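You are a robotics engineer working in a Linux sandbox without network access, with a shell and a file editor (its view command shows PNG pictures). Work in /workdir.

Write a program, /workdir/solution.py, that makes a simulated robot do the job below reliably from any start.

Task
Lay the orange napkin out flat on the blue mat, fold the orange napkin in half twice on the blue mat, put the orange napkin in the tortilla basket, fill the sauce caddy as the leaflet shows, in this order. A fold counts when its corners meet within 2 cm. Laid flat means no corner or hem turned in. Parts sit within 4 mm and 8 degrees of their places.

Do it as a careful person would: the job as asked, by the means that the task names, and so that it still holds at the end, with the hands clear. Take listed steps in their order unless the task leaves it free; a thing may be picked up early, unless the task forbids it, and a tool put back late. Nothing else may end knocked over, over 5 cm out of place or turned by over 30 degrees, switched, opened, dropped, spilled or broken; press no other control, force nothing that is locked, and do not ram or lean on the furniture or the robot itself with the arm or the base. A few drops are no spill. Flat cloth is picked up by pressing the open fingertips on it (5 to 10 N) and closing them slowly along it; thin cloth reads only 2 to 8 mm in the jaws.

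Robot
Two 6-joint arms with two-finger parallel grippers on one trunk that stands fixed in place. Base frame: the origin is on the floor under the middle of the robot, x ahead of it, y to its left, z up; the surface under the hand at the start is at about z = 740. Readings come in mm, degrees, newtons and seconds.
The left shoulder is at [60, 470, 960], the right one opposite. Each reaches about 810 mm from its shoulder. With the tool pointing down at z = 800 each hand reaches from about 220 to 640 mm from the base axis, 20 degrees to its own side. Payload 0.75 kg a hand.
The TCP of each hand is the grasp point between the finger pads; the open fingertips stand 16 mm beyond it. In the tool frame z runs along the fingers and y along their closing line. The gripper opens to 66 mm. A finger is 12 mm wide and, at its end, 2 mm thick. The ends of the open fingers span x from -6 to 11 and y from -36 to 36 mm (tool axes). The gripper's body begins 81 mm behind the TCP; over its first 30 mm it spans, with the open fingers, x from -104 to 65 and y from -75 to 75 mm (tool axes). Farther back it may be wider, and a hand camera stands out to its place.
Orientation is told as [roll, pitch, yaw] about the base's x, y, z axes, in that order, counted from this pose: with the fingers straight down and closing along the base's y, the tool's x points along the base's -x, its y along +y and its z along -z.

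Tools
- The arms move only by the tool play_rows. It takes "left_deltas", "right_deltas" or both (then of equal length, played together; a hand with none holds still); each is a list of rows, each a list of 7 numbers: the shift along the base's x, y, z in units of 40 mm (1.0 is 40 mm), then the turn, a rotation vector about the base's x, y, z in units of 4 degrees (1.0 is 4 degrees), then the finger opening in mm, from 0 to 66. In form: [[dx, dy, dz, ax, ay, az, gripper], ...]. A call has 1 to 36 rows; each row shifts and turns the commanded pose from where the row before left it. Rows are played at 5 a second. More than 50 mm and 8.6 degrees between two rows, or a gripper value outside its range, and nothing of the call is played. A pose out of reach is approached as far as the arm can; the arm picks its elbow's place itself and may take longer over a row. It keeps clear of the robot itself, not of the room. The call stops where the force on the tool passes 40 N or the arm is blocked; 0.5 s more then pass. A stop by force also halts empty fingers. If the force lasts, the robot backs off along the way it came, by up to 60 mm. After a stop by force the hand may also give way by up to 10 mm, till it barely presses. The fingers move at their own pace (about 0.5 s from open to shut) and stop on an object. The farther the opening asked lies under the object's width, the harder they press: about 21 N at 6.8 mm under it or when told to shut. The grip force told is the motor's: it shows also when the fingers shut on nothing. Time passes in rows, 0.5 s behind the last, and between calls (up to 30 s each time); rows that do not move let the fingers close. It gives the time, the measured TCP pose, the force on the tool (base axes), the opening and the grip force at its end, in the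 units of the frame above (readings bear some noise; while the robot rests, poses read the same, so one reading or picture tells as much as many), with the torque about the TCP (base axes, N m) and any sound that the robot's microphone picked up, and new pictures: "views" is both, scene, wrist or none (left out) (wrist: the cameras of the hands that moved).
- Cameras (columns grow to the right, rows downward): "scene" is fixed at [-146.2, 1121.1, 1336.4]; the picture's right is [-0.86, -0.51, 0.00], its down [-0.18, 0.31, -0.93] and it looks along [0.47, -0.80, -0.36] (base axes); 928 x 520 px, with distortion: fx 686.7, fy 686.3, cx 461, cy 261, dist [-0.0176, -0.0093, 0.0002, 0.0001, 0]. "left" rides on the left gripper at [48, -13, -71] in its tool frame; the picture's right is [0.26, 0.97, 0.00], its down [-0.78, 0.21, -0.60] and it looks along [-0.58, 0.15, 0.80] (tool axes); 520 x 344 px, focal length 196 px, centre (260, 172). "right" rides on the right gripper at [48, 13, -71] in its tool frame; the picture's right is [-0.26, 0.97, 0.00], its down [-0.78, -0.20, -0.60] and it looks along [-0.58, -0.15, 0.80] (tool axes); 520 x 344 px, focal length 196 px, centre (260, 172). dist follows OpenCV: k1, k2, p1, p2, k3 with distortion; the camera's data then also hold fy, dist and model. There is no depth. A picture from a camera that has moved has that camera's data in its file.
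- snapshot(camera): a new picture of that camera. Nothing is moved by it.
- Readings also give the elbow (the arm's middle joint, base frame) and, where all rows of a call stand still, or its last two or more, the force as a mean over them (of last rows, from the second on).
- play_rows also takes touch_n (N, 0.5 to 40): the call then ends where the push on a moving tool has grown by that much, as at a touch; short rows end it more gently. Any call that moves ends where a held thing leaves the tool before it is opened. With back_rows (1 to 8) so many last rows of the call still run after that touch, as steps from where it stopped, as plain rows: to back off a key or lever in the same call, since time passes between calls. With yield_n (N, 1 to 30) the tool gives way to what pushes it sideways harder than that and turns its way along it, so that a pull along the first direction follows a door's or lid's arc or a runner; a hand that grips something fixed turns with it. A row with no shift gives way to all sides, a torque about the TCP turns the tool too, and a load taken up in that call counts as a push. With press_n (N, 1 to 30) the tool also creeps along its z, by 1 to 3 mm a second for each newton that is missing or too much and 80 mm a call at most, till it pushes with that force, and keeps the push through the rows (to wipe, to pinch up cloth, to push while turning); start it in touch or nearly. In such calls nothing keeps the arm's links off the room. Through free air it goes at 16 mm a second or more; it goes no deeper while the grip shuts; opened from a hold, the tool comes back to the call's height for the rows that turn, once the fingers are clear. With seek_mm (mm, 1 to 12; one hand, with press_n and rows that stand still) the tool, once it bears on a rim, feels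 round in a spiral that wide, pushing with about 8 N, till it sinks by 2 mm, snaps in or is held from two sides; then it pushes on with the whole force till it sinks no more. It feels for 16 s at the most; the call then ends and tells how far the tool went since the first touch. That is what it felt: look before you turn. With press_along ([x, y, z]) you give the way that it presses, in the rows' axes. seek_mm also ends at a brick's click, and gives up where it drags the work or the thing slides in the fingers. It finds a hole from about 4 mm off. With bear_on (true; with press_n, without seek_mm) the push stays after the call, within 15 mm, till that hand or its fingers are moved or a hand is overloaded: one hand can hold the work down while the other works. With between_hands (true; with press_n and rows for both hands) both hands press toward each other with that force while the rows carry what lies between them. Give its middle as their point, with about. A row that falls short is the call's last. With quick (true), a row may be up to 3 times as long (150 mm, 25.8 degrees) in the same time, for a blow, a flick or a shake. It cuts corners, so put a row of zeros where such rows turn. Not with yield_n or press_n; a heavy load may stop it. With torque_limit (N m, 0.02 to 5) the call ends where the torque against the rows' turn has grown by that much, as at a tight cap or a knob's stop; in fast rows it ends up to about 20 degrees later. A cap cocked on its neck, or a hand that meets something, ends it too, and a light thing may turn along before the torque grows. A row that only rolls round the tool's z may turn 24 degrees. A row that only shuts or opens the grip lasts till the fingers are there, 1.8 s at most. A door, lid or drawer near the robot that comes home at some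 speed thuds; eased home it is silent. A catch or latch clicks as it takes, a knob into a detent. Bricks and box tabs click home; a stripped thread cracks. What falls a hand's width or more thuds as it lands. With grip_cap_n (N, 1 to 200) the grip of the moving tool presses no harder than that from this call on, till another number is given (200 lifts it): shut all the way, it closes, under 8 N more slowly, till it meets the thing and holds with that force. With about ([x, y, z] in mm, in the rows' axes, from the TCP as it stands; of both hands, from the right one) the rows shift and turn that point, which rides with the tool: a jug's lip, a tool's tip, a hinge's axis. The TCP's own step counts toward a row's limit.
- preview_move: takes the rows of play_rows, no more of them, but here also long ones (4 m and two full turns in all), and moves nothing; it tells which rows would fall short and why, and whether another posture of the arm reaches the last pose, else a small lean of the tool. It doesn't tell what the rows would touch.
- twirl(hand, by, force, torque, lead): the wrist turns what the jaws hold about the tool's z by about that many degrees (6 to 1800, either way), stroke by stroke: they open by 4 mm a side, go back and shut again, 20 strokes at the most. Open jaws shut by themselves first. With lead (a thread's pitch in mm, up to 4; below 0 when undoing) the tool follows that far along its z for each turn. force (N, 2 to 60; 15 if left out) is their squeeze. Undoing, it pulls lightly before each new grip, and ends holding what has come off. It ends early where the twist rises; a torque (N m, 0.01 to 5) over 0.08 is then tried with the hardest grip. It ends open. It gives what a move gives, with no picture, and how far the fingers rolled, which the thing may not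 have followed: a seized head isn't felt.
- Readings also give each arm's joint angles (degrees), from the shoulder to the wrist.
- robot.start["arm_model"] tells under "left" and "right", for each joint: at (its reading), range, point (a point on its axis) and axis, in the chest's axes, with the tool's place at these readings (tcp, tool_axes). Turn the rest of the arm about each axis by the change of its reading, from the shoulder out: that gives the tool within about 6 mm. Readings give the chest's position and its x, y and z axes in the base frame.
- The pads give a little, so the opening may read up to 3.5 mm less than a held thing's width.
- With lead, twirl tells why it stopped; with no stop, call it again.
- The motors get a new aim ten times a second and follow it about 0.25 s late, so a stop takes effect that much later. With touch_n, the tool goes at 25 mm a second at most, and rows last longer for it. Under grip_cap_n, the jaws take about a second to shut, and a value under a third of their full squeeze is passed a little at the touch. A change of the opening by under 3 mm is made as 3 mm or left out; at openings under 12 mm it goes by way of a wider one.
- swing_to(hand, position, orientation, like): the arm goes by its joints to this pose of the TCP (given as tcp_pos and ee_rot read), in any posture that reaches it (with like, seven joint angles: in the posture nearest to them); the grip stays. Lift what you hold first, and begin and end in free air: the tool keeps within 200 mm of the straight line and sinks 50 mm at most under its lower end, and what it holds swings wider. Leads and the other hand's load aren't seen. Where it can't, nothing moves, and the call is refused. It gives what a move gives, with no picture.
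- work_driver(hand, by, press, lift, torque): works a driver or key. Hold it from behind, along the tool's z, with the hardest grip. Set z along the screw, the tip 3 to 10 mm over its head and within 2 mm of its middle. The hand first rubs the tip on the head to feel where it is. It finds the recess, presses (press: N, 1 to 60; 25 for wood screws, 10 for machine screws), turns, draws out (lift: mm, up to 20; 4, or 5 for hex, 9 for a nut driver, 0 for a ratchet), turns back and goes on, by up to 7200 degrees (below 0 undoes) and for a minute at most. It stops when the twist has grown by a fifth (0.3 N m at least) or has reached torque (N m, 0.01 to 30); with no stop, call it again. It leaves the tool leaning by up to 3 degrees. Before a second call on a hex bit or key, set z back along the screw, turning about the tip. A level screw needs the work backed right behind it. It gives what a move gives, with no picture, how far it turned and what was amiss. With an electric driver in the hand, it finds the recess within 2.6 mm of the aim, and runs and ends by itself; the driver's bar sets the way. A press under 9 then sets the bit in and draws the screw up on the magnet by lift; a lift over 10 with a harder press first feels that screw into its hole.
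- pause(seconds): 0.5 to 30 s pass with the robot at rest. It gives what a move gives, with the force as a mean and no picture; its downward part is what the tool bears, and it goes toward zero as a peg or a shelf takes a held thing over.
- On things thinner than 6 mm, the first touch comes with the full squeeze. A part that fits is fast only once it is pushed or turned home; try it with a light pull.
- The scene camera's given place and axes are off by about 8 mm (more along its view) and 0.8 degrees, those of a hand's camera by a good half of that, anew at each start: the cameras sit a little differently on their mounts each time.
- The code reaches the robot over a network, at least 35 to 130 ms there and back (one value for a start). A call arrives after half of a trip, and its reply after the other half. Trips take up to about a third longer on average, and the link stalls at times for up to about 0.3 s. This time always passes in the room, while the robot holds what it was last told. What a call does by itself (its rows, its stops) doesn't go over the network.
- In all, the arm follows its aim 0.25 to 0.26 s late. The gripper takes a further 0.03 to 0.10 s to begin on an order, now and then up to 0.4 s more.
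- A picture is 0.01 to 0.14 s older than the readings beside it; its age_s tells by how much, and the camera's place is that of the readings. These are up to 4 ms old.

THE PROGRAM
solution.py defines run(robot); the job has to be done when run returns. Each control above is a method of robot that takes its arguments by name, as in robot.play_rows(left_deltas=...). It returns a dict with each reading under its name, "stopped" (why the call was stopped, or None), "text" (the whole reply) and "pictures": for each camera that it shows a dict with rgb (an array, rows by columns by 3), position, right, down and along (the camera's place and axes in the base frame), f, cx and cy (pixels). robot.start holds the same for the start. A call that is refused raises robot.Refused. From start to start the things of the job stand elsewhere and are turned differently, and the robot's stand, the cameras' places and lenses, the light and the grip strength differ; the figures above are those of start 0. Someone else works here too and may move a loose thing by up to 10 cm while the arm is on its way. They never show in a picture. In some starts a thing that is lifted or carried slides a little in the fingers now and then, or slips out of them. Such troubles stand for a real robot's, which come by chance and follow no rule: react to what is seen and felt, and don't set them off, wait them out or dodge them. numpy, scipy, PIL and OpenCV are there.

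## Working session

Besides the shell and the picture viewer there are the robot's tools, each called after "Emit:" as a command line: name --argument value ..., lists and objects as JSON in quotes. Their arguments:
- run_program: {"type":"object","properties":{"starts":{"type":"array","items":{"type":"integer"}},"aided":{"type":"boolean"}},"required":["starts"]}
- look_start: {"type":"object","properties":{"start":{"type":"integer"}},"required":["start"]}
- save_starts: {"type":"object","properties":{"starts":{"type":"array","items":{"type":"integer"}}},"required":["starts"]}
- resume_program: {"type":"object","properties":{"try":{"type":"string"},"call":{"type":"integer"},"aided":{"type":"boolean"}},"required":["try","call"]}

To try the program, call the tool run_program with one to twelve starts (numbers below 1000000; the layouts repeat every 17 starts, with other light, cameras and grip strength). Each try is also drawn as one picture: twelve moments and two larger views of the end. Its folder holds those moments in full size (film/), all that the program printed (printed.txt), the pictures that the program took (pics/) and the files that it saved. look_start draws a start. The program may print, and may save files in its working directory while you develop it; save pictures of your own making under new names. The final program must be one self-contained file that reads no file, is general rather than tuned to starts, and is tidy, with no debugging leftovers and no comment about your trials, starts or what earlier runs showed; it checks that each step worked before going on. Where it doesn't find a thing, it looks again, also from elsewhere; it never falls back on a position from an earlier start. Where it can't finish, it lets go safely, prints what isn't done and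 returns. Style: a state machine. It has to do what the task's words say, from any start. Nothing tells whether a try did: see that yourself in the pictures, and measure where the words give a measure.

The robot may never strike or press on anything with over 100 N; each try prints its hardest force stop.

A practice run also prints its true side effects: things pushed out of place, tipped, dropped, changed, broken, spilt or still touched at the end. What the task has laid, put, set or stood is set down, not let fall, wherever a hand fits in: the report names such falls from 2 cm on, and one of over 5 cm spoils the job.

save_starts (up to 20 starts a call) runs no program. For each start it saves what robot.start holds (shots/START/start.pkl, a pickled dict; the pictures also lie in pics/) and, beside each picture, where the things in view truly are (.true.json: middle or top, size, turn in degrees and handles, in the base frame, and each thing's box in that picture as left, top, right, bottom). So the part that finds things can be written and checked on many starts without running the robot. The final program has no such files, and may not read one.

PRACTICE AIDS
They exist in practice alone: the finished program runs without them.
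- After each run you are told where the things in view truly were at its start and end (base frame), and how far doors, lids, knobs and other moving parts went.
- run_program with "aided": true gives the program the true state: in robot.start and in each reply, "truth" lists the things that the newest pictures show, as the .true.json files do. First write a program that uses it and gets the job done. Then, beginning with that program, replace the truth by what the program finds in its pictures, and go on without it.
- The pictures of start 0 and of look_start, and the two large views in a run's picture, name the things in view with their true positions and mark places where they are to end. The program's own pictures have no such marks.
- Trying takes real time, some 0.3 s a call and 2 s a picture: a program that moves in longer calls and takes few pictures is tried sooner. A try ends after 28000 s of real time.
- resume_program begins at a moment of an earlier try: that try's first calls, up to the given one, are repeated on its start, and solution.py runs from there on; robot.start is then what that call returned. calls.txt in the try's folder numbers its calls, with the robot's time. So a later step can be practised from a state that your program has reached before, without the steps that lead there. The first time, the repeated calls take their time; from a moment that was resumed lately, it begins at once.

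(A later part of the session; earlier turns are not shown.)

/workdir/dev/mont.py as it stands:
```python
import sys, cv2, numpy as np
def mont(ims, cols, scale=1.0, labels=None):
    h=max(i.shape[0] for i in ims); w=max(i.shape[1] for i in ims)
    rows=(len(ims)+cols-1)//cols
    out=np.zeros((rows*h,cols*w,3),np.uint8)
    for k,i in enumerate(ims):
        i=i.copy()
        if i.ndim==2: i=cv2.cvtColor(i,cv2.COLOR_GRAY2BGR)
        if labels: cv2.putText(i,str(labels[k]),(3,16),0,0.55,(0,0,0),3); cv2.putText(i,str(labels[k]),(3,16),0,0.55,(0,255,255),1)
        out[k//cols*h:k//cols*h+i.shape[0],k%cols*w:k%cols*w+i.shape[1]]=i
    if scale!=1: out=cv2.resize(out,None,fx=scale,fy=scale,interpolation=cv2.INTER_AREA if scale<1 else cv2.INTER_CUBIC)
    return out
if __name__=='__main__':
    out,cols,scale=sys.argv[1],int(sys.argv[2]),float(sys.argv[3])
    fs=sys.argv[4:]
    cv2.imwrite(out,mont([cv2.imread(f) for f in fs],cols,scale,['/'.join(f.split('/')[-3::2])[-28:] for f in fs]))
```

```bash
cd /workdir; cat src/c_rig.py src/d_room.py; cat src/e_sheet.py
```

```text
# ---------------------------------------------------------------- both arms

def pose(tip=None, axes=None, grip=None, pace=45.0):
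    """A waypoint of the fingertips; what is left out stays. `pace` is in mm a row."""
    return tip, axes, grip, pace


def apart(first, second):
    """The least distance between two sets of balls."""
    return (norm(first[0][:, None] - second[0]) - first[1][:, None] - second[1]).min()


def in_step(ways):
    """The hands' ways as lists of equal length."""
    ways = {side: way if isinstance(way, list) else [way] for side, way in ways.items()}
    count = max(map(len, ways.values()))
    return {side: way + [pose()] * (count - len(way)) for side, way in ways.items()}


class Leg:
    """A straight move between two readings; the wrist rolls the way that its range allows."""

    def __init__(self, arm, here, there, grip, pace):
        self.start, self.shift, self.grip = here[0], there[1] - here[1], grip
        self.roll = np.array([0, 0, arm.roll_sign * (there[2][5] - here[2][5])])
        self.swing = turn_of(there[0] @ turn(-self.roll) @ here[0].T)
        turning = max(norm(turn_of(self.axes(u + 0.01) @ self.axes(u).T)) for u in (0, 0.5, 1))
        self.rows = max(norm(self.shift) / pace, 100 * turning / 8.4, 1)

    def axes(self, share):
        return turn(self.swing * share) @ self.start @ turn(self.roll * share)

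    def played(self, shares):
        return [[*self.shift * (b - a) / 40, *turn_of(self.axes(b) @ self.axes(a).T) / 4, self.grip]
                for a, b in zip(shares, shares[1:])]


class Rig:
    """Moves the arms to true poses and takes pictures."""

    def __init__(self, robot):
        self.robot = robot
        self.arms = {side: Arm(side, robot.start) for side in HANDS}
        self.reply = robot.start
        self.stopped = None
        self.patience = 3

    def tip(self, side):
        return self.arms[side].pose()[1]

    def axes(self, side):
        return self.arms[side].pose()[0]

    def play(self, rows, **options):
        """Play rows in as many calls as they need; gives the number of a row that fell short."""
        total, press = len(next(iter(rows.values()))), options.get("press_n")
        for first in range(0, total, 36):
            parts = {side: np.array(r[first:first + 36], float) for side, r in rows.items()}
            led = {side + "_deltas": self.arms[side].leading(part, press).tolist()
                   for side, part in parts.items()}
            self.reply = self.robot.play_rows(**led, **options)
            self.stopped = self.reply["stopped"]
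            for side, arm in self.arms.items():
                if side in parts:
                    arm.follow(self.reply, parts[side], press)
                else:
                    arm.note(self.reply)
            short = re.search(r"out of reach.*?row (\d+)", self.reply["text"])
            if self.stopped or short:
                return first + int(short.group(1)) if short and not self.stopped else None
        return None

    def move(self, ways, rest=0, **options):
        """Go through each hand's waypoints, the hands keeping step; true unless stopped."""
        ways = in_step(ways)
        count = len(next(iter(ways.values())))
        legs = {side: self.legs(self.arms[side], way) for side, way in ways.items()}
        rows, ends = {side: [] for side in ways}, []
        for number in range(count):
            steps = int(np.ceil(max(legs[side][number].rows for side in ways)))
            shares = np.linspace(0, 1, steps + 1)
            if number == count - 1 and max(norm(legs[s][number].shift) for s in ways) > 13 * steps:
                shares = np.insert(shares, -1, 1 - 0.32 / steps)
            for side in ways:
                rows[side] += legs[side][number].played(shares)
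            ends.append(len(rows[side]))
        for side in ways:
            rows[side] += [[0] * 6 + [rows[side][-1][6]]] * rest
        short = self.play(rows, **options)
        # A row that falls short ends its call: go on from there, but not for ever.
        if short and short < ends[-1] and self.patience > 0:
            self.patience -= 1
            done = np.searchsorted(ends, short, side="right")
            self.move({side: way[done:] for side, way in ways.items()}, rest, **options)
            self.patience += 1
        return not self.stopped

    @staticmethod
    def legs(arm, way):
        (axes, tip), grip = arm.pose(), arm.grip
        here, legs = (arm.read_axes, arm.read_tcp, arm.joints), []
        for new_tip, new_axes, new_grip, pace in way:
            grip = grip if new_grip is None else new_grip
            there = here
            if new_tip is not None or new_axes is not None:
                tip = tip if new_tip is None else np.asarray(new_tip, float)
                axes = axes if new_axes is None else new_axes
                there = arm.reading_for(arm.leaned(tip, axes), tip, here[2])
            legs.append(Leg(arm, here, there, grip, pace))
            here = there
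        return legs

    def settle(self, goals, within=2.0, tries=2):
        """Take up what the soft joints left of a move; goals are (tip, axes) for each hand."""
        for _ in range(tries):
            off = {s: pose(*goal, pace=6) for s, goal in goals.items()
                   if norm(goal[0] - self.tip(s)) > within}
            if not off:
                break
            self.move(off)

    def picture(self, side):
        """A new picture of a hand's camera, with the readings."""
        return self.arms[side].raw(self.robot.snapshot(camera=side)["pictures"][side])

    def view(self, side):
        return self.arms[side].view(self.picture(side))

    def closest(self, *turns):
        """How close the arms come to each other over these moves."""
        poses, least = {side: arm.pose() for side, arm in self.arms.items()}, np.inf
        for ways in map(in_step, turns):
            for stops in zip(*ways.values()):
                goals = dict(poses)
                for side, (tip, axes, _, _) in zip(ways, stops):
                    tip = poses[side][1] if tip is None else np.asarray(tip)
                    goals[side] = self.arms[side].leaned(tip, poses[side][0] if axes is None else axes), tip
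                for share in np.linspace(0.2, 1, 5):
                    least = min(least, apart(*(self.arms[side].balls(
                        turn(share * turn_of(goals[side][0] @ axes.T)) @ axes,
                        tip + share * (goals[side][1] - tip)) for side, (axes, tip) in poses.items())))
                poses = goals
        return least

    def travel(self, ways, **options):
        """Move through free air: both hands at once, or in turn if they would come too close."""
        plans = [[ways]]
        if len(ways) == 2:
            plans += [[{side: ways[side]} for side in order] for order in (HANDS, HANDS[::-1])]
        turns = max(plans, key=lambda plan: min(self.closest(*plan) + 8 * (len(plan) == 1), 40))
        return all([self.move(ways, **options) for ways in turns])

    def look(self, ways):
        """Move, come to rest and give the views of the hands that moved."""
        self.travel(ways, rest=2)
        return [self.view(side) for side in ways]


# Left-hand poses (x, y, z, heading, tilt) for the calibration; the right hand mirrors them.
SURVEY = {
    "left": [(330, 150, 960, -45, -10), (400, 140, 890, -92, 0), (400, 110, 880, -52, 28),
             (290, 150, 830, -48, 10), (300, 110, 1030, -5, -15), (520, 200, 960, -100, 5)],
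    "right": [(330, -200, 960, 45, -10), (400, -200, 900, 92, 0), (400, -170, 900, 52, 28),
              (300, -170, 900, 40, 5), (300, -150, 1030, 5, -15), (540, -420, 980, 110, 15)]}


def survey(rig, lift=0.0):
    """Photograph the mat from several postures and calibrate the arms; gives the mat's place."""
    raws = {side: [] for side in HANDS}
    for stops in zip(*(SURVEY[side] for side in HANDS)):
        rig.move({side: pose([x, y, z + lift], tool(heading, tilt), OPEN)
                  for side, (x, y, z, heading, tilt) in zip(HANDS, stops)}, rest=2)
        for side in HANDS:
            raws[side].append(rig.picture(side))
    for arm in rig.arms.values():
        arm.errors = np.zeros(15)
    mat, miss = calibrate(rig.arms, raws)
    return mat if miss < 1.0 else None


# ---------------------------------------------------------------- keeping clear

LEAFLET_WIDTH, LEAFLET_TOP, LEAFLET_SLOPE = 440.0, 1010.0, 0.33
TRUNK = np.array([85.0, 960.0])    # its front and its top


class Room:
    """What stands round the mat, and hand poses that keep clear of it."""

    def __init__(self, arms, mat):
        self.arms, self.mat = arms, mat
        self.leaflet = mat[:2] + [MAT_HALF[0] + 5, -LEAFLET_WIDTH / 2], along(90)
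        self.leaflet_seen = False
        self.posts = {}    # for each thing, rows of x, y, radius and top that cover it

    def to_leaflet(self, points, height):
        """About how far these points are from the leaflet; below 0 behind it."""
        end, direction = self.leaflet
        beside, before = np.moveaxis((points - end) @ np.c_[direction, across(direction)], -1, 0)
        return functools.reduce(np.maximum, [0.95 * (before + LEAFLET_SLOPE * (height - TABLE_Z)),
                                             height - LEAFLET_TOP, -beside - 20, beside - LEAFLET_WIDTH])

    def posts_but(self, name):
        return np.vstack([rows for other, rows in self.posts.items() if other != name] + [np.zeros((1, 4))])

    def gap(self, balls, but=None):
        """The least distance from these balls to the things on the table, the leaflet and the trunk."""
        (centres, radii), posts = balls, self.posts_but(but)
        beside = np.maximum(norm(centres[:, None, :2] - posts[:, :2]) - posts[:, 2], 0)
        above = np.maximum(centres[:, 2:] - posts[:, 3], 0)
        trunk = (centres[:, [0, 2]] - TRUNK).max(1)
        return (np.min([self.to_leaflet(centres[:, :2], centres[:, 2]), np.hypot(beside, above).min(1), trunk], 0)
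                - radii).min()

    def blank_out(self, views, names):
        """Mark the leaflet and the named things as not seen in these views."""
        (end, direction), circle = self.leaflet, along(np.arange(0, 360, 30)).T
        lean = at(-LEAFLET_SLOPE * across(direction), 1) * (LEAFLET_TOP - TABLE_Z)
        solids = [[at(end + (first + width) * direction + 8 * across(direction), TABLE_Z) + rise * lean
                   for width in (0, 40) for rise in (0, 1)] for first in np.arange(-35, LEAFLET_WIDTH, 40)]
        solids += [[at(post[:2] + (post[2] + 5) * way, z) for way in circle for z in (TABLE_Z, post[3] + 5)]
                   for name in names for post in np.array(self.posts.get(name, []))]
        for view, solid in itertools.product(views, solids):
            if ((solid - view.position) @ view.axes[:, 2]).min() > 30:
                cv2.fillConvexPoly(view.free, cv2.convexHull(np.int32(view.project(solid))), 0)

    def highest(self, start, end, but=None):
        """The top of the tallest thing near the line between two places."""
        posts = self.posts_but(but)
        near = norm(np.linspace(start, end, 30)[:, None] - posts[:, :2]).min(0) < posts[:, 2] + 70
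        return posts[near, 3].max(initial=TABLE_Z)

    def grip_cost(self, side, point, heading, tilt, opening, name):
        """How awkward it is to have the fingers so on both sides of that point of a thing."""
        arm, axes = self.arms[side], tool(heading, tilt)
        tip, twist = point + 12 * axes[:, 2], wrap(heading - arm.outward(point))
        if max(arm.overreach(axes, tip), arm.overreach(axes, tip + 45 * UP)) > -4 or abs(twist) > 153:
            return np.inf
        balls = arm.balls(axes, tip, opening)
        gap, (wrist, *_, elbow) = self.gap(balls, but=name), balls[0][-8:]
        bend = np.degrees(np.arccos(unit(wrist - elbow) @ axes[:, 2]))
        cost = (max(20 - gap, 0) / 5) ** 2 + (twist / 80) ** 2
        cost += (max(210 - norm((wrist - arm.shoulder)[:2]), 0) / 15) ** 2
        return cost + (max(35 - bend, 0) / 10) ** 2 + (max(bend - 105, 0) / 5) ** 2 if gap > -3 else np.inf

    def astride(self, side, point, tilt, opening, name):
        """The best (cost, heading) for tilted fingers on both sides of an upright thing."""
        return min((self.grip_cost(side, point, heading, tilt, opening, name), heading)
                   for heading in self.arms[side].outward(point) + np.arange(-152, 153, 8.0))

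    def stances(self, side, grab):
        """Poses for a Grab, best first: (cost, heading, axes, balls)."""
        arm, tip, heading, found = self.arms[side], at(grab.point, MAT_Z), grab.heading, []
        outward, cant = arm.outward(tip), turn(grab.roll)
        for own in heading + 180 * np.round((outward - heading) / 180) + np.arange(-100, 101, 10.0):
            for tilt in np.arange(-24, 43, 6.0) if abs(own - outward) <= 100 else ():
                axes = cant @ tool(own, tilt)
                if arm.overreach(axes, tip) <= 0:
                    balls = arm.balls(axes, tip, grab.opening)
                    gap = self.gap(balls)
                    if gap > 8:
                        cost = (wrap(own - heading, 180) / grab.strict) ** 2 + ((tilt - grab.tilt) / 30) ** 2
                        cost += ((own - outward) / 150) ** 2 + (max(25 - gap, 0) / 12) ** 2
                        found.append((cost, own, axes, balls))
        return sorted(found, key=lambda stance: stance[0])

    def together(self, choices):
        """The cheapest stances of one or two hands that leave room between them, or None."""
        if len(choices) == 1:
            return next(({side: found[0]} for side, found in choices.items() if found), None)
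        pairs = sorted(itertools.product(choices["left"][:60], choices["right"][:60]),
                       key=lambda pair: pair[0][0] + pair[1][0])
        return next((dict(zip(HANDS, pair)) for pair in pairs[:1500]
                     if apart(pair[0][3], pair[1][3]) > 25), None)

    def carrying(self, tips, headings):
        """Tool axes for shut hands at these points, near the given headings and well clear."""
        best = -np.inf, None
        for share, lean in itertools.product((1, 0.6, 0.3, 0), (0, 12, 24, 36, -12)):
            axes, balls = {}, []
            for side, tip in tips.items():
                arm = self.arms[side]
                outward = arm.outward(tip)
                heading = outward + share * np.clip(wrap(headings[side] - outward), -115, 115)
                axes[side] = arm.leaned(tip, tool(heading), lean)
                balls.append(arm.balls(axes[side], tip, 30))
            gap = min([self.gap(b) for b in balls] + [apart(*balls) - 15] * (len(balls) - 1)
                      if len(balls) > 1 else [self.gap(balls[0])])
            if gap > 12:
                return axes
            best = max(best, (gap, axes), key=lambda entry: entry[0])
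        return best[1]


# ---------------------------------------------------------------- the napkin as it lies

SIZE = 300.0              # of the napkin
CELL = 2.0                # size of a cell of the top view
PITCH = 40.0              # of the pale stripes
MARGINS = (23.5, 34.0)    # from a hem to the middle of the first pale stripe
TABLE_HUE = np.array([0.82, 1.0, 0.77])


class Sheet:
    """The napkin seen from above: its outline, and which parts of that are true hems."""

    def __init__(self, views, mat, centre, half=300.0, z=MAT_Z + 1.5):
        steps = np.arange(-half, half + 1, CELL)
        self.origin = np.asarray(centre[:2]) - half
        grid = np.stack(np.meshgrid(steps + centre[0], steps + centre[1], [z]), -1)[:, :, 0]
        warmth, pale, glow, straw, weight = [], [], [], [], []
        for view in views:
            pixels = view.project(grid)
            red, green, blue = (sample(part, pixels) + 3 for part in unclipped(view))
            sharpness = norm(view.project(grid + [1, 0, 0]) - pixels) * norm(
                view.project(grid + [0, 1, 0]) - pixels)
            weight.append(view.sees(pixels) * (red + green + blue > 110) * sharpness ** 2)
            warmth.append(np.minimum((red - blue) / (red + blue) + 0.12,
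                                     (red - green) / (red + green) + 0.035))
            pale.append(np.minimum(green / red, 1))
            glow.append(red)
            straw.append((green - blue > 0.54 * (red - blue)) & (green > 1.15 * blue) & (red > green)
                         & (sample(view.rgb[..., 0], pixels) < 248) & (weight[-1] > 0))
        weight = np.array(weight)
        self.known = weight.sum(0) > 0
        self.pale, glow = (weight * [pale, glow]).sum(1) / (weight.sum(0) + 1e-12)
        warmth = np.where(weight > 0, warmth, 1).min(0)
        on_mat = mat_distance(grid[..., :2], mat) < -15
        straw = cv2.medianBlur(np.uint8(np.any(straw, 0) & ~on_mat), 3)
        basket = cv2.dilate(cv2.erode(straw, np.ones((7, 7))), np.ones((19, 19))) & straw
        self.mask = self.largest_piece(self.known & (warmth > 0) & (basket == 0), glow, on_mat)
        self.area = self.mask.sum() * CELL ** 2
        if self.area > 0:
            self.middle = self.place(np.argwhere(self.mask)[:, ::-1].mean(0))
            self.trace()

    def place(self, cells):
        return self.origin + CELL * np.asarray(cells)

    def read(self, image, points):
        return sample(image.astype(np.float32), (points - self.origin) / CELL)

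    def largest_piece(self, cloth, glow, on_mat):
        """The piece with the most orange in it, with its holes filled."""
        orange = cloth & (self.pale > 0.3) & (self.pale < 0.68)
        # Off the mat, pale stripes are told by lying near the orange and being about as bright.
        cloth &= orange | on_mat | maximum_filter(orange, 15) & (glow > 0.58 * maximum_filter(glow * orange, 15))
        cloth = cv2.morphologyEx(cloth.astype(np.uint8), cv2.MORPH_OPEN, np.ones((3, 3)))
        count, labels = cv2.connectedComponents(cloth)
        orange = np.bincount(labels[orange | on_mat], minlength=count)
        orange[0] = 0
        mask = np.zeros_like(cloth)
        if orange.max() * CELL ** 2 > 2500:
            piece = (labels == orange.argmax()).astype(np.uint8)
            cv2.drawContours(mask, cv2.findContours(piece, cv2.RETR_EXTERNAL, 1)[0], -1, 1, -1)
        return mask

    def trace(self):
        """The outline at even steps, anticlockwise; its bends, hems and tips."""
        fine = cv2.resize(cv2.GaussianBlur(self.mask * 255, (0, 0), 0.8), None, fx=2, fy=2)
        contour = max(cv2.findContours((fine > 127).astype(np.uint8), cv2.RETR_EXTERNAL, 1)[0], key=len)
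        points = self.place((contour[::-1, 0] - 0.5) / 2)
        points = gaussian_filter1d(points, 1.5, axis=0, mode="wrap")
        way = np.r_[0, np.cumsum(norm(np.diff(points, axis=0)))]
        even = np.arange(0, way[-1], CELL)
        self.outline = np.column_stack([np.interp(even, way, part) for part in points.T])
        ahead = np.roll(self.outline, -12, 0) - self.outline
        behind = self.outline - np.roll(self.outline, 12, 0)
        self.bend = wrap(bearing(ahead.T) - bearing(behind.T))
        self.hem = self.find_hems()
        peaks = (self.bend == maximum_filter1d(self.bend, 21, mode="wrap")) & (self.bend > 28)
        self.tips = np.flatnonzero(peaks)

    def find_hems(self):
        """A hem has a stripe running beside it at the right distance; a crease mostly has not."""
        tangent = np.roll(self.outline, -7, 0) - np.roll(self.outline, 7, 0)
        tangent /= norm(tangent)[:, None] + 1e-9
        inward = across(tangent.T).T
        depths = np.arange(7, 52, 2.0)
        points = (self.outline[:, None, None] + depths[:, None, None] * inward[:, None, None]
                  + np.linspace(-14, 14, 8)[:, None] * tangent[:, None, None])
        profile = np.percentile(self.read(self.pale, points), 30, axis=2)
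        inside = self.read(self.mask, points).mean((1, 2)) > 0.8
        dark, light = np.percentile(self.pale[self.mask > 0], [20, 92])
        stripe = np.max([profile[:, np.abs(off) <= 2].max(1) - np.maximum(
            profile[:, (off <= -10) & (off > -26)].mean(1), profile[:, off >= 10].mean(1))
            for off in depths - np.array(MARGINS)[:, None]], 0)
        hem = inside & (stripe > 0.45 * (light - dark))
        return median_filter(hem.astype(np.uint8), 11, mode="wrap") > 0

    def hem_between(self, first, second):
        """The length of true hem on a nearly straight stretch of outline between two tips."""
        count, length = len(self.outline), 0.0
        for a, b in ((first, second), (second, first)):
            stretch = np.arange(a, a + (b - a) % count) % count
            if len(stretch) * CELL < 1.15 * norm(self.outline[a] - self.outline[b]):
                length = max(length, self.hem[stretch].sum() * CELL)
        return length

    def cornerness(self, tip):
        """How much a tip of the outline looks like one of the napkin's own corners."""
        low, high = sorted(self.hem[(tip + way * np.arange(8, 26)) % len(self.hem)].mean()
                           for way in (-1, 1))
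        square = abs(self.bend[tip] - 88) < 30
        return (0.6 * low + 0.4 * high) * square + 0.3 * min(self.bend[tip] / 90, 1.2)

    def inside(self, tip, depth):
        """The point that lies so far inside a tip of the outline, and the way in."""
        point = self.outline[tip]
        cells = self.place(np.argwhere(self.mask)[:, ::-1])
        inward = unit(cells[norm(cells - point) < 45].mean(0) - point)
        return point + depth * inward, inward

    def corners(self):
        """Where the straight sides meet: near left, near right, far right, far left."""
        axes = turn2(wrap(cv2.minAreaRect(np.float32(self.outline))[2], 90))
        corners = []
        for signs in np.array([[-1, 1], [-1, -1], [1, -1], [1, 1]]):
            points = self.outline @ axes * signs
            corner = points[points.sum(1).argmax()].copy()
            for axis in (0, 1, 0, 1):
                back = corner[1 - axis] - points[:, 1 - axis]
                side = points[(back > 14) & (back < 60) & (points[:, axis] > corner[axis] - 45), axis]
                corner[axis] = np.median(side) if len(side) else corner[axis]
            corners.append(axes @ (corner * signs))
        return np.array(corners)

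    def axes(self):
        """The ways along its sides: away from the robot, and to the right."""
        away = unit([-1, -1, 1, 1] @ self.corners + across([-1, 1, 1, -1] @ self.corners))
        return np.array([away, -across(away)])

    def sides(self):
        """Lengths of the near, right, far and left side."""
        return norm(np.roll(self.corners, -1, 0) - self.corners)

    def blunt(self):
        """How far the outline stays away from each corner."""
        return norm(self.outline - self.corners[:, None]).min(1)

    def along_sides(self):
        """For each side, the numbers of eighteen points of the outline that are spread along it."""
        ends = np.linspace(self.corners, np.roll(self.corners, -1, 0), 22, axis=1)[:, 2:-2]
        return norm(self.outline - ends[..., None, :]).argmin(-1)

    def hemmed(self):
        """For each half of each side, the share that is true hem."""
        return self.hem[self.along_sides()].reshape(8, -1).mean(1)

    def edge_near(self, point, inward):
        """Where the line that runs inward through this point meets the cloth."""
        depths, asides = np.arange(-19.75, 20, 0.5), np.linspace(-6, 6, 5)
        cloth = self.read(self.mask, point + depths[:, None, None] * inward + asides[:, None] * across(inward))
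        return point + (20 - 40 * cloth.mean()) * inward

    def margins(self):
        """Of a spread napkin: how far the first stripes lie from the near, far, left and right hem."""
        (away, rightward), edges = self.axes, self.outline[self.along_sides()]
        inward = np.array([away, -rightward, -away, rightward])[:, None]
        narrow, wide = (self.read(self.pale, edges + margin * inward).mean(1) for margin in MARGINS)
        near, right, far, left = narrow - wide
        return dict(zip(("near", "far", "left", "right"),
                        MARGINS[::1 if near > far else -1] + MARGINS[::1 if left > right else -1]))

    def is_flat(self, slack):
        """Whether it is a full square with true hems and sharp corners, give or take so many mm."""
        return (self.area > 0.91 * SIZE ** 2 and np.abs(self.sides() - SIZE + 6).max() < 11 + slack
                and self.blunt().max() < 6.5 + slack and np.sort(self.hemmed())[int(slack >= 3)] > 0.5)


class CloseUp:
    """Cloth at a given height, as one hand sees it from near by."""

    STEPS = np.arange(-PITCH / 2, PITCH / 2, 0.5)

    def __init__(self, view, z):
        self.view, self.z = view, z

    def scan(self, point, way, run):
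        """Warmth, paleness and visibility on short lines along `way`, side by side over the stretch `run`."""
        points = point + self.STEPS[:, None, None] * way + np.linspace(*run, 16)
        pixels = self.view.project(np.insert(points, 2, self.z, axis=-1))
        red, green, blue = (sample(self.view.rgb[..., c].astype(np.float32), pixels) + 3 for c in range(3))
        return (red - blue) / (red + blue), green / red, self.view.sees(pixels)

    def edge_near(self, point, inward, half=8.0):
        """Where the line that runs inward through this point meets the cloth; the point if that is not seen."""
        warmth, _, seen = self.scan(point, inward, np.outer([-half, half], across(inward)))
        if not seen.any() or np.ptp(warmth[seen]) < 0.35:
            return point
        cloth = (seen & (warmth > np.percentile(warmth[seen], 3) + 0.2)).sum(1) > 0.5 * seen.sum(1)
        return point + self.STEPS[np.convolve(cloth, np.ones(6))[5:].argmax()] * inward

    def stripe_near(self, point, way, run):
        """How far along `way` the nearest pale stripe lies, judged over the stretch `run`."""
        warmth, pale, seen = self.scan(point, way, run)
        seen &= warmth > -0.08
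        if seen.sum() < 200:
            return 0.0
        dark, light = np.percentile(pale[seen], [30, 90])
        paleness = (np.clip(pale - dark, 0, light - dark) * seen).sum(1) / (seen.sum(1) + 1)
        return self.STEPS[gaussian_filter1d(paleness, 6, mode="wrap").argmax()]

    def bare_strip(self, point, inward, margin, half=22.0):
        """How much of the lower layers the top one leaves bare near a point of the edge, by its first stripe."""
        edge = self.edge_near(point, inward, half)
        return 14 + self.stripe_near(edge + (margin + 14) * inward, inward, np.outer([-half, half], across(inward)))


def table_colour(view):
    """The colour of the green table in this picture, or a usual one."""
    table = is_table(smooth(view.rgb)) & (view.free > 0) & (view.rgb.max(2) < 250)
    return np.median(view.rgb[table], 0) if table.sum() > 2000 else 160 * TABLE_HUE


def balanced(view):
    """The picture with the camera's colour cast taken out, judged by the table."""
    colour = table_colour(view)
    return np.float32(view.rgb * TABLE_HUE * colour[1] / colour)


def unclipped(view):
    """Red, green and blue of the balanced picture, with the red put back into overexposed orange."""
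    red, green, blue = np.moveaxis(balanced(view), -1, 0)
    clipped = (view.rgb[..., 0] > 240) & (view.rgb[..., 2] < 140)
    return np.maximum(red, clipped * np.minimum(green / 0.58, 1.36 * table_colour(view)[1])), green, blue
```

```bash
cd /workdir; cat dev/g6.py; cat dev/table.py | tail -30; cat dev/lib.py | head -80
```

```text
# second fold with edge grabs at both ends of the midline
TABLE=eval(open('/workdir/dev/table.py').read())
class EndGrab(LineGrab):
    def __init__(s,edge,inward,stripe,reach,still,roll,at_hem=True):
        opening=reach+11
        super().__init__(edge,inward,reach-opening/2,stripe,at_hem)
        s.opening,s.still,s.roll=opening,still,roll*at(-across(inward),0)
    def vary(s): pass
def land(self,grabs,stances):
    rig,aims=self.rig,{side:self.landing(side,grab)+grab.lead for side,grab in grabs.items()}
    for tries_left in (3,2,1,0):
        rig.move({side:pose(aim+5*UP,stances[side][2],pace=7) for side,aim in aims.items()})
        if not tries_left: return
        rig.play({side:stirred([[0]*6+[grabs[side].opening]]*5) for side in aims},press_n=PRESS-2,press_along=DOWN)
        for side in list(aims):
            grab=grabs[side]; grab.aim(self.close_up(side,MAT_Z+3)); miss=grab.point+grab.lead[:2]-rig.tip(side)[:2]
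            note('landed',s=side[0],miss=np.array([miss@across(grab.inward),miss@grab.inward]))
            aims[side]+=at(0.75*miss,0)
            if abs(miss@across(grab.inward))<2.5 and abs(miss@grab.inward)<5: del aims[side]
        if not aims: return
        rig.move({side:[pose(rig.tip(side)+9*UP,pace=9),pose(aim+16*UP,pace=9)] for side,aim in aims.items()})
Hands.land=land
def fold2(job,halved,reach=22,still=1,roll=3,tilt=30,lead=9,out=1,endtilt=30,rin=10,run=182):
    rig,hands,F=job.rig,job.hands,job.folder; away,rightward=halved.axes; b=bearing(away)
    c=REC.corners(); o=np.lexsort((c[:,2],c[:,1]>c[:,1].mean()))
    hem=halved.edge_near(halved.corners[:2].mean(0),away); stripe=F.middle_stripe('left','right')*rightward; crease=halved.edge_near(hem+HALF*away,-away)
    G={'left':EndGrab(hem,away,stripe,reach,still,roll),'right':LineGrab(crease,-away,rin,stripe,False)}
    st={'left':(0,b-90,turn(G['left'].roll)@tool(b-90,tilt)),'right':(0,b,tool(b,0))}
    G['left'].lead=at(lead*rightward,0); G['right'].lead=np.zeros(3)
    ok=F.take_line(G,st,2); W=[rig.arms[s].width for s in HANDS]; c1=REC.corners(); P=[(rig.tip(s)[:2]-G[s].point)@rightward for s in HANDS]
    tips=hands.tips(); onward,spine=along(90),F.home+[-4,56]; ln=along(180); half=norm(tips['left']-tips['right'])/2+1.5
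    swing=turn([0,0,wrap(-b)]); path=(run,150,22),(run,146,22),(run-62,116,16),(0.35*run,62,22),(12,18,14)
    ways={s:[pose(at(t,MAT_Z+150),pace=22)]+[pose(at(spine-back*onward+rig.arms[s].sign*half*ln+(s=='left')*lead*along(-90),MAT_Z+h),turn([-(endtilt-tilt)*(s=='left')*(1-back/run),0,0])@swing@st[s][2],pace=p) for back,h,p in path] for s,t in tips.items()}
    rig.move({s:w[:2] for s,w in ways.items()},views='scene'); c2=REC.corners(); tip=rig.tip('left')
    rig.move({s:w[2:] for s,w in ways.items()},views='scene'); W+=[rig.arms[s].width for s in HANDS]
    D={'left':ln if out else onward,'right':onward}
    rig.move({s:[pose(grip=14),pose(t-2*UP,pace=7),pose(t-2*UP+at(14*D[s],0),pace=7),pose(t-2*UP+at(24*D[s],0),grip=20,pace=7),pose(t+at(26*D[s],50),grip=40,pace=16)] for s,t in hands.tips().items()}); hands.headings={}
    sh=job.on_mat(); c4=REC.corners(); D=norm(c4[:,None]-c4); f=lambda x:str(np.round(x).astype(int).tolist()).replace(' ','')
    line='%s W%s span%.0f off%s pinch(Rb,Rt,Lb,Lt)%s hang%s end%s max%.0f sides%s'%(str(TABLE[REC.run]).replace(' ','').replace("'",''),W,2*half,f(P),f((c1-c)[o]),f(c2[o]-tip),f(c4[o]-at(c4[o[2]],742)),D.max(),sh.sides().round())
    print(line); print(REC.run,line,file=open('/workdir/tmp/trials.txt','a'))
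def run(robot):
    num=int(re.search(r'/(\d+)_start',os.getcwd()).group(1)); src,call,k=TABLE[num]
    job,_=resume(robot,src,call); globals()['JOB']=job; job.st='x'
    try: fold2(job,job.on_mat(),**k)
    except Exception: print(traceback.format_exc()[-700:])
{46:('041_start60',120,dict()),47:('041_start60',120,dict(reach=18,lead=4,endtilt=50,roll=4))}
import glob, pickle, json, sys, os
for _f in sorted(glob.glob('/workdir/src/[a-y]_*.py')): exec(compile(open(_f).read(),_f,'exec'))
sys.path.insert(0,'/workdir/dev')
from mont import mont
np.set_printoptions(precision=1,suppress=True,linewidth=200)
def start_of(s): return pickle.load(open(f'/workdir/shots/{s}/start.pkl','rb'))
def truth(s):
    T={}
    for c in ['scene','left','right']:
        for t in json.load(open(f'/workdir/shots/{s%17}/pics/000_{c}.true.json'))['things']:
            T[t['name']+('T' if 'top' in t else '')]=t
    return T
def read_log(d):
    f=open(glob.glob(f'/workdir/runs/{d}')[0]+'/log.pkl','rb'); L=[]
    while True:
        try: L.append(pickle.load(f))
        except Exception: return L
def dec(p): return dict(p,rgb=np.ascontiguousarray(cv2.imdecode(np.frombuffer(p['rgb'],np.uint8),1)[...,::-1]))
class Run:
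    "replays a log: views[(call,cam)], marks"
    def __init__(s,d):
        s.dir=glob.glob(f'/workdir/runs/{d}')[0]; s.L=read_log(d); s.num=int(s.dir.split('start')[1].split('_')[0]); s.marks=[(n,k) for n,name,k,r in s.L if name=='mark']
        cal=[k for n,k in s.marks if '_arms' in k]
        st=s.L[0][3]
        if 'arm_model' not in st: st=start_of(s.num%17)
        s.arms={h:Arm(h,st) for h in HANDS}
        if cal:
            for h in HANDS: s.arms[h].errors=cal[-1]['_arms'][h]
            s.mat=cal[-1]['mat']
        s.raws={}; s.corners={}; s.replies={}; s.poses={}; c=None
        for n,name,k,r in s.L:
            if name=='mark': continue
            s.replies[n]=r
            if 'left_tcp_pos' in r:
                for a in s.arms.values(): a.note(r)
            s.poses[n]={h:a.pose() for h,a in s.arms.items()}
            for t in r.get('truth') or []:
                if 'napkin' in t['name']: c=np.array(t['own_corners'])
            s.corners[n]=c
            for cam,p in r['pictures'].items(): s.raws[n,cam]=s.arms[cam].raw(p) if cam in HANDS else p
    def view(s,n,cam):
        p=dec(s.raws[n,cam])
        return s.arms[cam].view(p) if cam in HANDS else View(p,np.c_[p['right'],p['down'],p['along']],p['position'])
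    def bgr(s,n,cam): return np.ascontiguousarray(dec(s.raws[n,cam])['rgb'][...,::-1])
    def at(s,name): return [n for n,k in s.marks if k['name']==name]
def topview(v,x0=200,x1=720,y0=-320,y1=280,res=1.5,z=744):
    X,Y=np.meshgrid(np.arange(x1,x0,-res),np.arange(y1,y0,-res),indexing='ij')
    px=v.project(np.stack([X,Y,np.full_like(X,z)],-1)).astype(np.float32)
    im=cv2.remap(np.ascontiguousarray(v.rgb[...,::-1]),px[...,0],px[...,1],cv2.INTER_LINEAR)
    return im,(lambda p:(int(round((y1-p[1])/res)),int(round((x1-p[0])/res))))
def draw_sheet(sh,views,corners=None,res=1.4,half=250,extra=None):
    c=sh.origin+ (sh.mask.shape[0]-1)*CELL/2
    acc=0;W=0
    X,Y=np.meshgrid(c[0]+np.arange(half,-half,-res),c[1]+np.arange(half,-half,-res),indexing="ij"); G=np.stack([X,Y,X*0+743.5],-1)
    for v in views:
        px=v.project(G); w=v.sees(px)*(norm(v.project(G+[1,0,0])-px)*norm(v.project(G+[0,1,0])-px))**4; px=px.astype(np.float32)
        acc=acc+w[...,None]*cv2.remap(np.ascontiguousarray(v.rgb[...,::-1]),px[...,0],px[...,1],cv2.INTER_LINEAR); W=W+w
    im=(acc/(W[...,None]+1e-15)).astype(np.uint8); f=lambda p:(int(round((c[1]+half-p[1])/res)),int(round((c[0]+half-p[0])/res)))
    if sh.area:
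        for p,h in zip(sh.outline,sh.hem): cv2.circle(im,f(p),1 if h else 0,(0,255,0) if h else (0,0,0),-1)
        for i in sh.tips: cv2.circle(im,f(sh.outline[i]),2,(255,255,0),-1)
    if corners is not None:
        for p in corners: cv2.circle(im,f(p),4,(0,0,255),1)
    for p in (extra if extra is not None else []): cv2.drawMarker(im,f(p),(255,0,255),cv2.MARKER_CROSS,12,2)
    return im
```

```bash
cd /workdir; ls dev | tr '\n' ' '; echo; for f in dev/e*.py dev/f*.py dev/g*.py; do echo "$f: $(head -1 $f | cut -c1-150)"; done; echo; cut -c1-260 tmp/trials.txt | tail -20; ls runs | cut -d_ -f1 | uniq -c | awk '{printf "%s:%s ",$2,$1}'
```

```text
base0.py brief.py build.sh c1.py cal0.py cal1.py cal2.py corn.py e1.py e2.py e3.py e4.py e5.py e6.py e7.py e8.py ev.py f1.py f2.py f3.py fake.py fing.py fv.py fv2.py g1.py g2.py g3.py g4.py g5.py g6.py g7.py hp.py lib.py mont.py pin.py pinches.py shots.py show.py smoke.py smoke2.py smoke3.py stiff.py stiff2.py stiff3.py t10.py t11.py t12.py t13.py t14.py t15.py t16.py t17.py t18.py t2.py t20.py t21.py t22.py t23.py t24.py t25.py t26.py t27.py t28.py t29.py t3.py t30.py t31.py t32.py t33.py t34.py t35.py t36.py t37.py t38.py t4.py t40.py t41.py t42.py t43.py t44.py t45.py t46.py t47.py t48.py t49.py t5.py t50.py t51.py t52.py t53.py t54.py t6.py t60.py t61.py t62.py t63.py t64.py t65.py t66.py t67.py t68.py t7.py t8.py t9.py t_cal.py table.py tops.py v1.py x.py 
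dev/e1.py: def pinch(rig,goals,opening=40,force=6):
dev/e2.py: def hem_side(sh,i,j):
dev/e3.py: def look(robot,H):
dev/e4.py: def look(robot,H):
dev/e5.py: def look(robot,H):
dev/e6.py: def run(robot):
dev/e7.py: exec(open('/workdir/dev/x.py').read())
dev/e8.py: exec(open('/workdir/dev/x.py').read())
dev/ev.py: "compact event list of runs: ev.py PREFIX starts [fold|spread]"
dev/f1.py: def redirect(job,name):
dev/f2.py: def vary(reach,still,roll):
dev/f3.py: def redirect(job,name):
dev/fake.py: "a kinematic stand-in that only checks that the code runs"
dev/fing.py: import sys; sys.path.insert(0,'/workdir/dev')
dev/fv.py: exec(open('/workdir/dev/lib.py').read())
dev/fv2.py: exec(open('/workdir/dev/lib.py').read())
dev/g1.py: # two-layer pinch trials at both near corners of a halved napkin
dev/g2.py: # second-fold trials
dev/g3.py: # second fold by lifting the spine
dev/g4.py: TABLE=eval(open('/workdir/dev/table.py').read())
dev/g5.py: def run(robot):
dev/g6.py: # second fold with edge grabs at both ends of the midline
dev/g7.py: # second fold: the crease end first, then the ridge

28 8 ++ l F11 (s,44,3,1,16) rl3 w6.2/2.7 was[5,5,2] low[-20,0,0] top[-19,-1,4]
28 8 -+ r F11 (s,30,4,0,16) rl4 w1.6/1.6 was[2,2,16] low[-18,-27,-58] top[-12,0,9]
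29 7 -+ l F11 (s,30,4,0,16) rl4 w7.3/1.4 was[5,5,2] low[-21,-29,-59] top[-15,0,12]
29 7 ++ r F11 (s,44,3,1,16) rl3 w2.2/2.2 was[2,2,16] low[-9,-1,5] top[-8,1,27]
30 8 ++ l F11 (d,44,3,1,0) rl3 w2.4/2.4 was[5,5,2] low[-5,-3,1] top[-3,-5,5]
30 8 ++ r F11 (n,44,3,1,16) rl3 w4.6/2.7 was[2,2,16] low[-8,-12,-2] top[-9,-8,14]
31 {d:s} held[[-22,0,2],[-15,0,10]] w7.6 tip[20,-47,25] open[[-4,-39,9],[-3,-32,12]] end(C,A,B)[[-4,-2,15],[-4,-39,9],[-3,-32,12]] Dmoved[0,0,0] max41 sides[149. 148. 149. 151.]
32 {d:d} held[[-6,-2,0],[-4,-4,5]] w2.4 tip[34,-33,25] open[[22,-15,19],[22,-13,15]] end(C,A,B)[[-1,-2,17],[22,-15,19],[22,-13,15]] Dmoved[0,0,0] max33 sides[148. 148. 149. 151.]
33 8 ++ l F12 (sN,40,0,0,7) rl1 w1.9/1.9 was[5,5,2] low[-14,-12,-20] top[-3,-19,14]
33 8 -+ r F12 (sN,55,0,0,25) rl1 w4.1/1.9 was[2,2,16] low[-28,-77,-56] top[-27,-9,-7]
34 8 -+ l F22 (sN,55,0,0,7) rl2 w6.5/1.9 was[5,5,2] low[-17,-80,-53] top[-3,-13,-8]
34 8 -+ r F22 (sN,40,0,0,10) rl1 w2.4/1.9 was[2,2,16] low[-13,-68,-57] top[-13,-6,-22]
35 {tilt:26,endroll:0,endH:22} pinch(D,C,A,B)[[0,-17,0],[6,-19,-3],[-3,12,0],[6,10,1]] hang[[10,6,-138],[14,20,-133],[-7,16,-140],[-5,-15,-131]] end(C,A,B)[[1,-2,17],[-16,0,2],[-18,-15,0]] max29 sides[148. 153. 130. 152.]
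44 (041_start60,120,{}) W[1.9, 1.6, 1.9, 1.6] span118 pinch(D,C,A,B)[[1,8,0],[9,14,3],[1,-6,0],[6,-9,-1]] hang[[-5,-6,-118],[-10,-9,-107],[27,12,-146],[23,55,-135]] end(C,A,B)[[-4,4,6],[38,8,1],[36,24,1]] max45 sides[162. 146. 177. 155.]
45 (041_start60,120,{look:1,H:75}) W[0.0, 1.9, 0.0, 1.9] span116 pinch(D,C,A,B)[[23,10,0],[31,19,1],[26,-9,0],[33,-14,-1]] hang[[56,31,-165],[53,25,-165],[101,100,-165],[77,91,-165]] end(C,A,B)[[-3,-13,2],[42,59,0],[28,66,0]] max85 sides[ 90. 141. 147. 147.]
46 (041_start60,120,{}) W[2.8, 2.5, 2.2, 2.5] span133 off[8,-1] pinch(Rb,Rt,Lb,Lt)[[11,2,0],[22,7,1],[20,-4,0],[23,-11,-1]] hang[[65,70,-153],[-14,-8,-118],[136,97,-153],[19,35,-139]] end[[-69,-30,1],[-129,-50,1],[0,0,4],[-119,-31,1]] max138 sides[142. 193. 15
47 (041_start60,120,{reach:18,lead:4,endtilt:50,roll:4}) W[1.9, 1.9, 1.9, 1.9] span130 off[5,-3] pinch(Rb,Rt,Lb,Lt)[[12,2,0],[24,9,1],[4,-2,1],[5,-9,-1]] hang[[69,62,-151],[-5,-8,-125],[52,82,-151],[8,25,-137]] end[[25,-13,0],[-43,-24,1],[0,0,1],[-45,-15,1]] m
002:1 003:4 004:10 005:12 006:1 007:1 008:1 009:1 010:1 011:1 012:1 013:1 014:1 015:1 016:1 017:1 018:12 019:1 020:1 021:1 022:1 023:1 024:8 026:12 027:12 028:1 029:1 030:1 031:1 032:1 033:1 034:1 035:1 036:1 037:6 038:1 039:1 040:1 041:12 042:1 043:12 044:1 045:1 046:1 047:1 
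```

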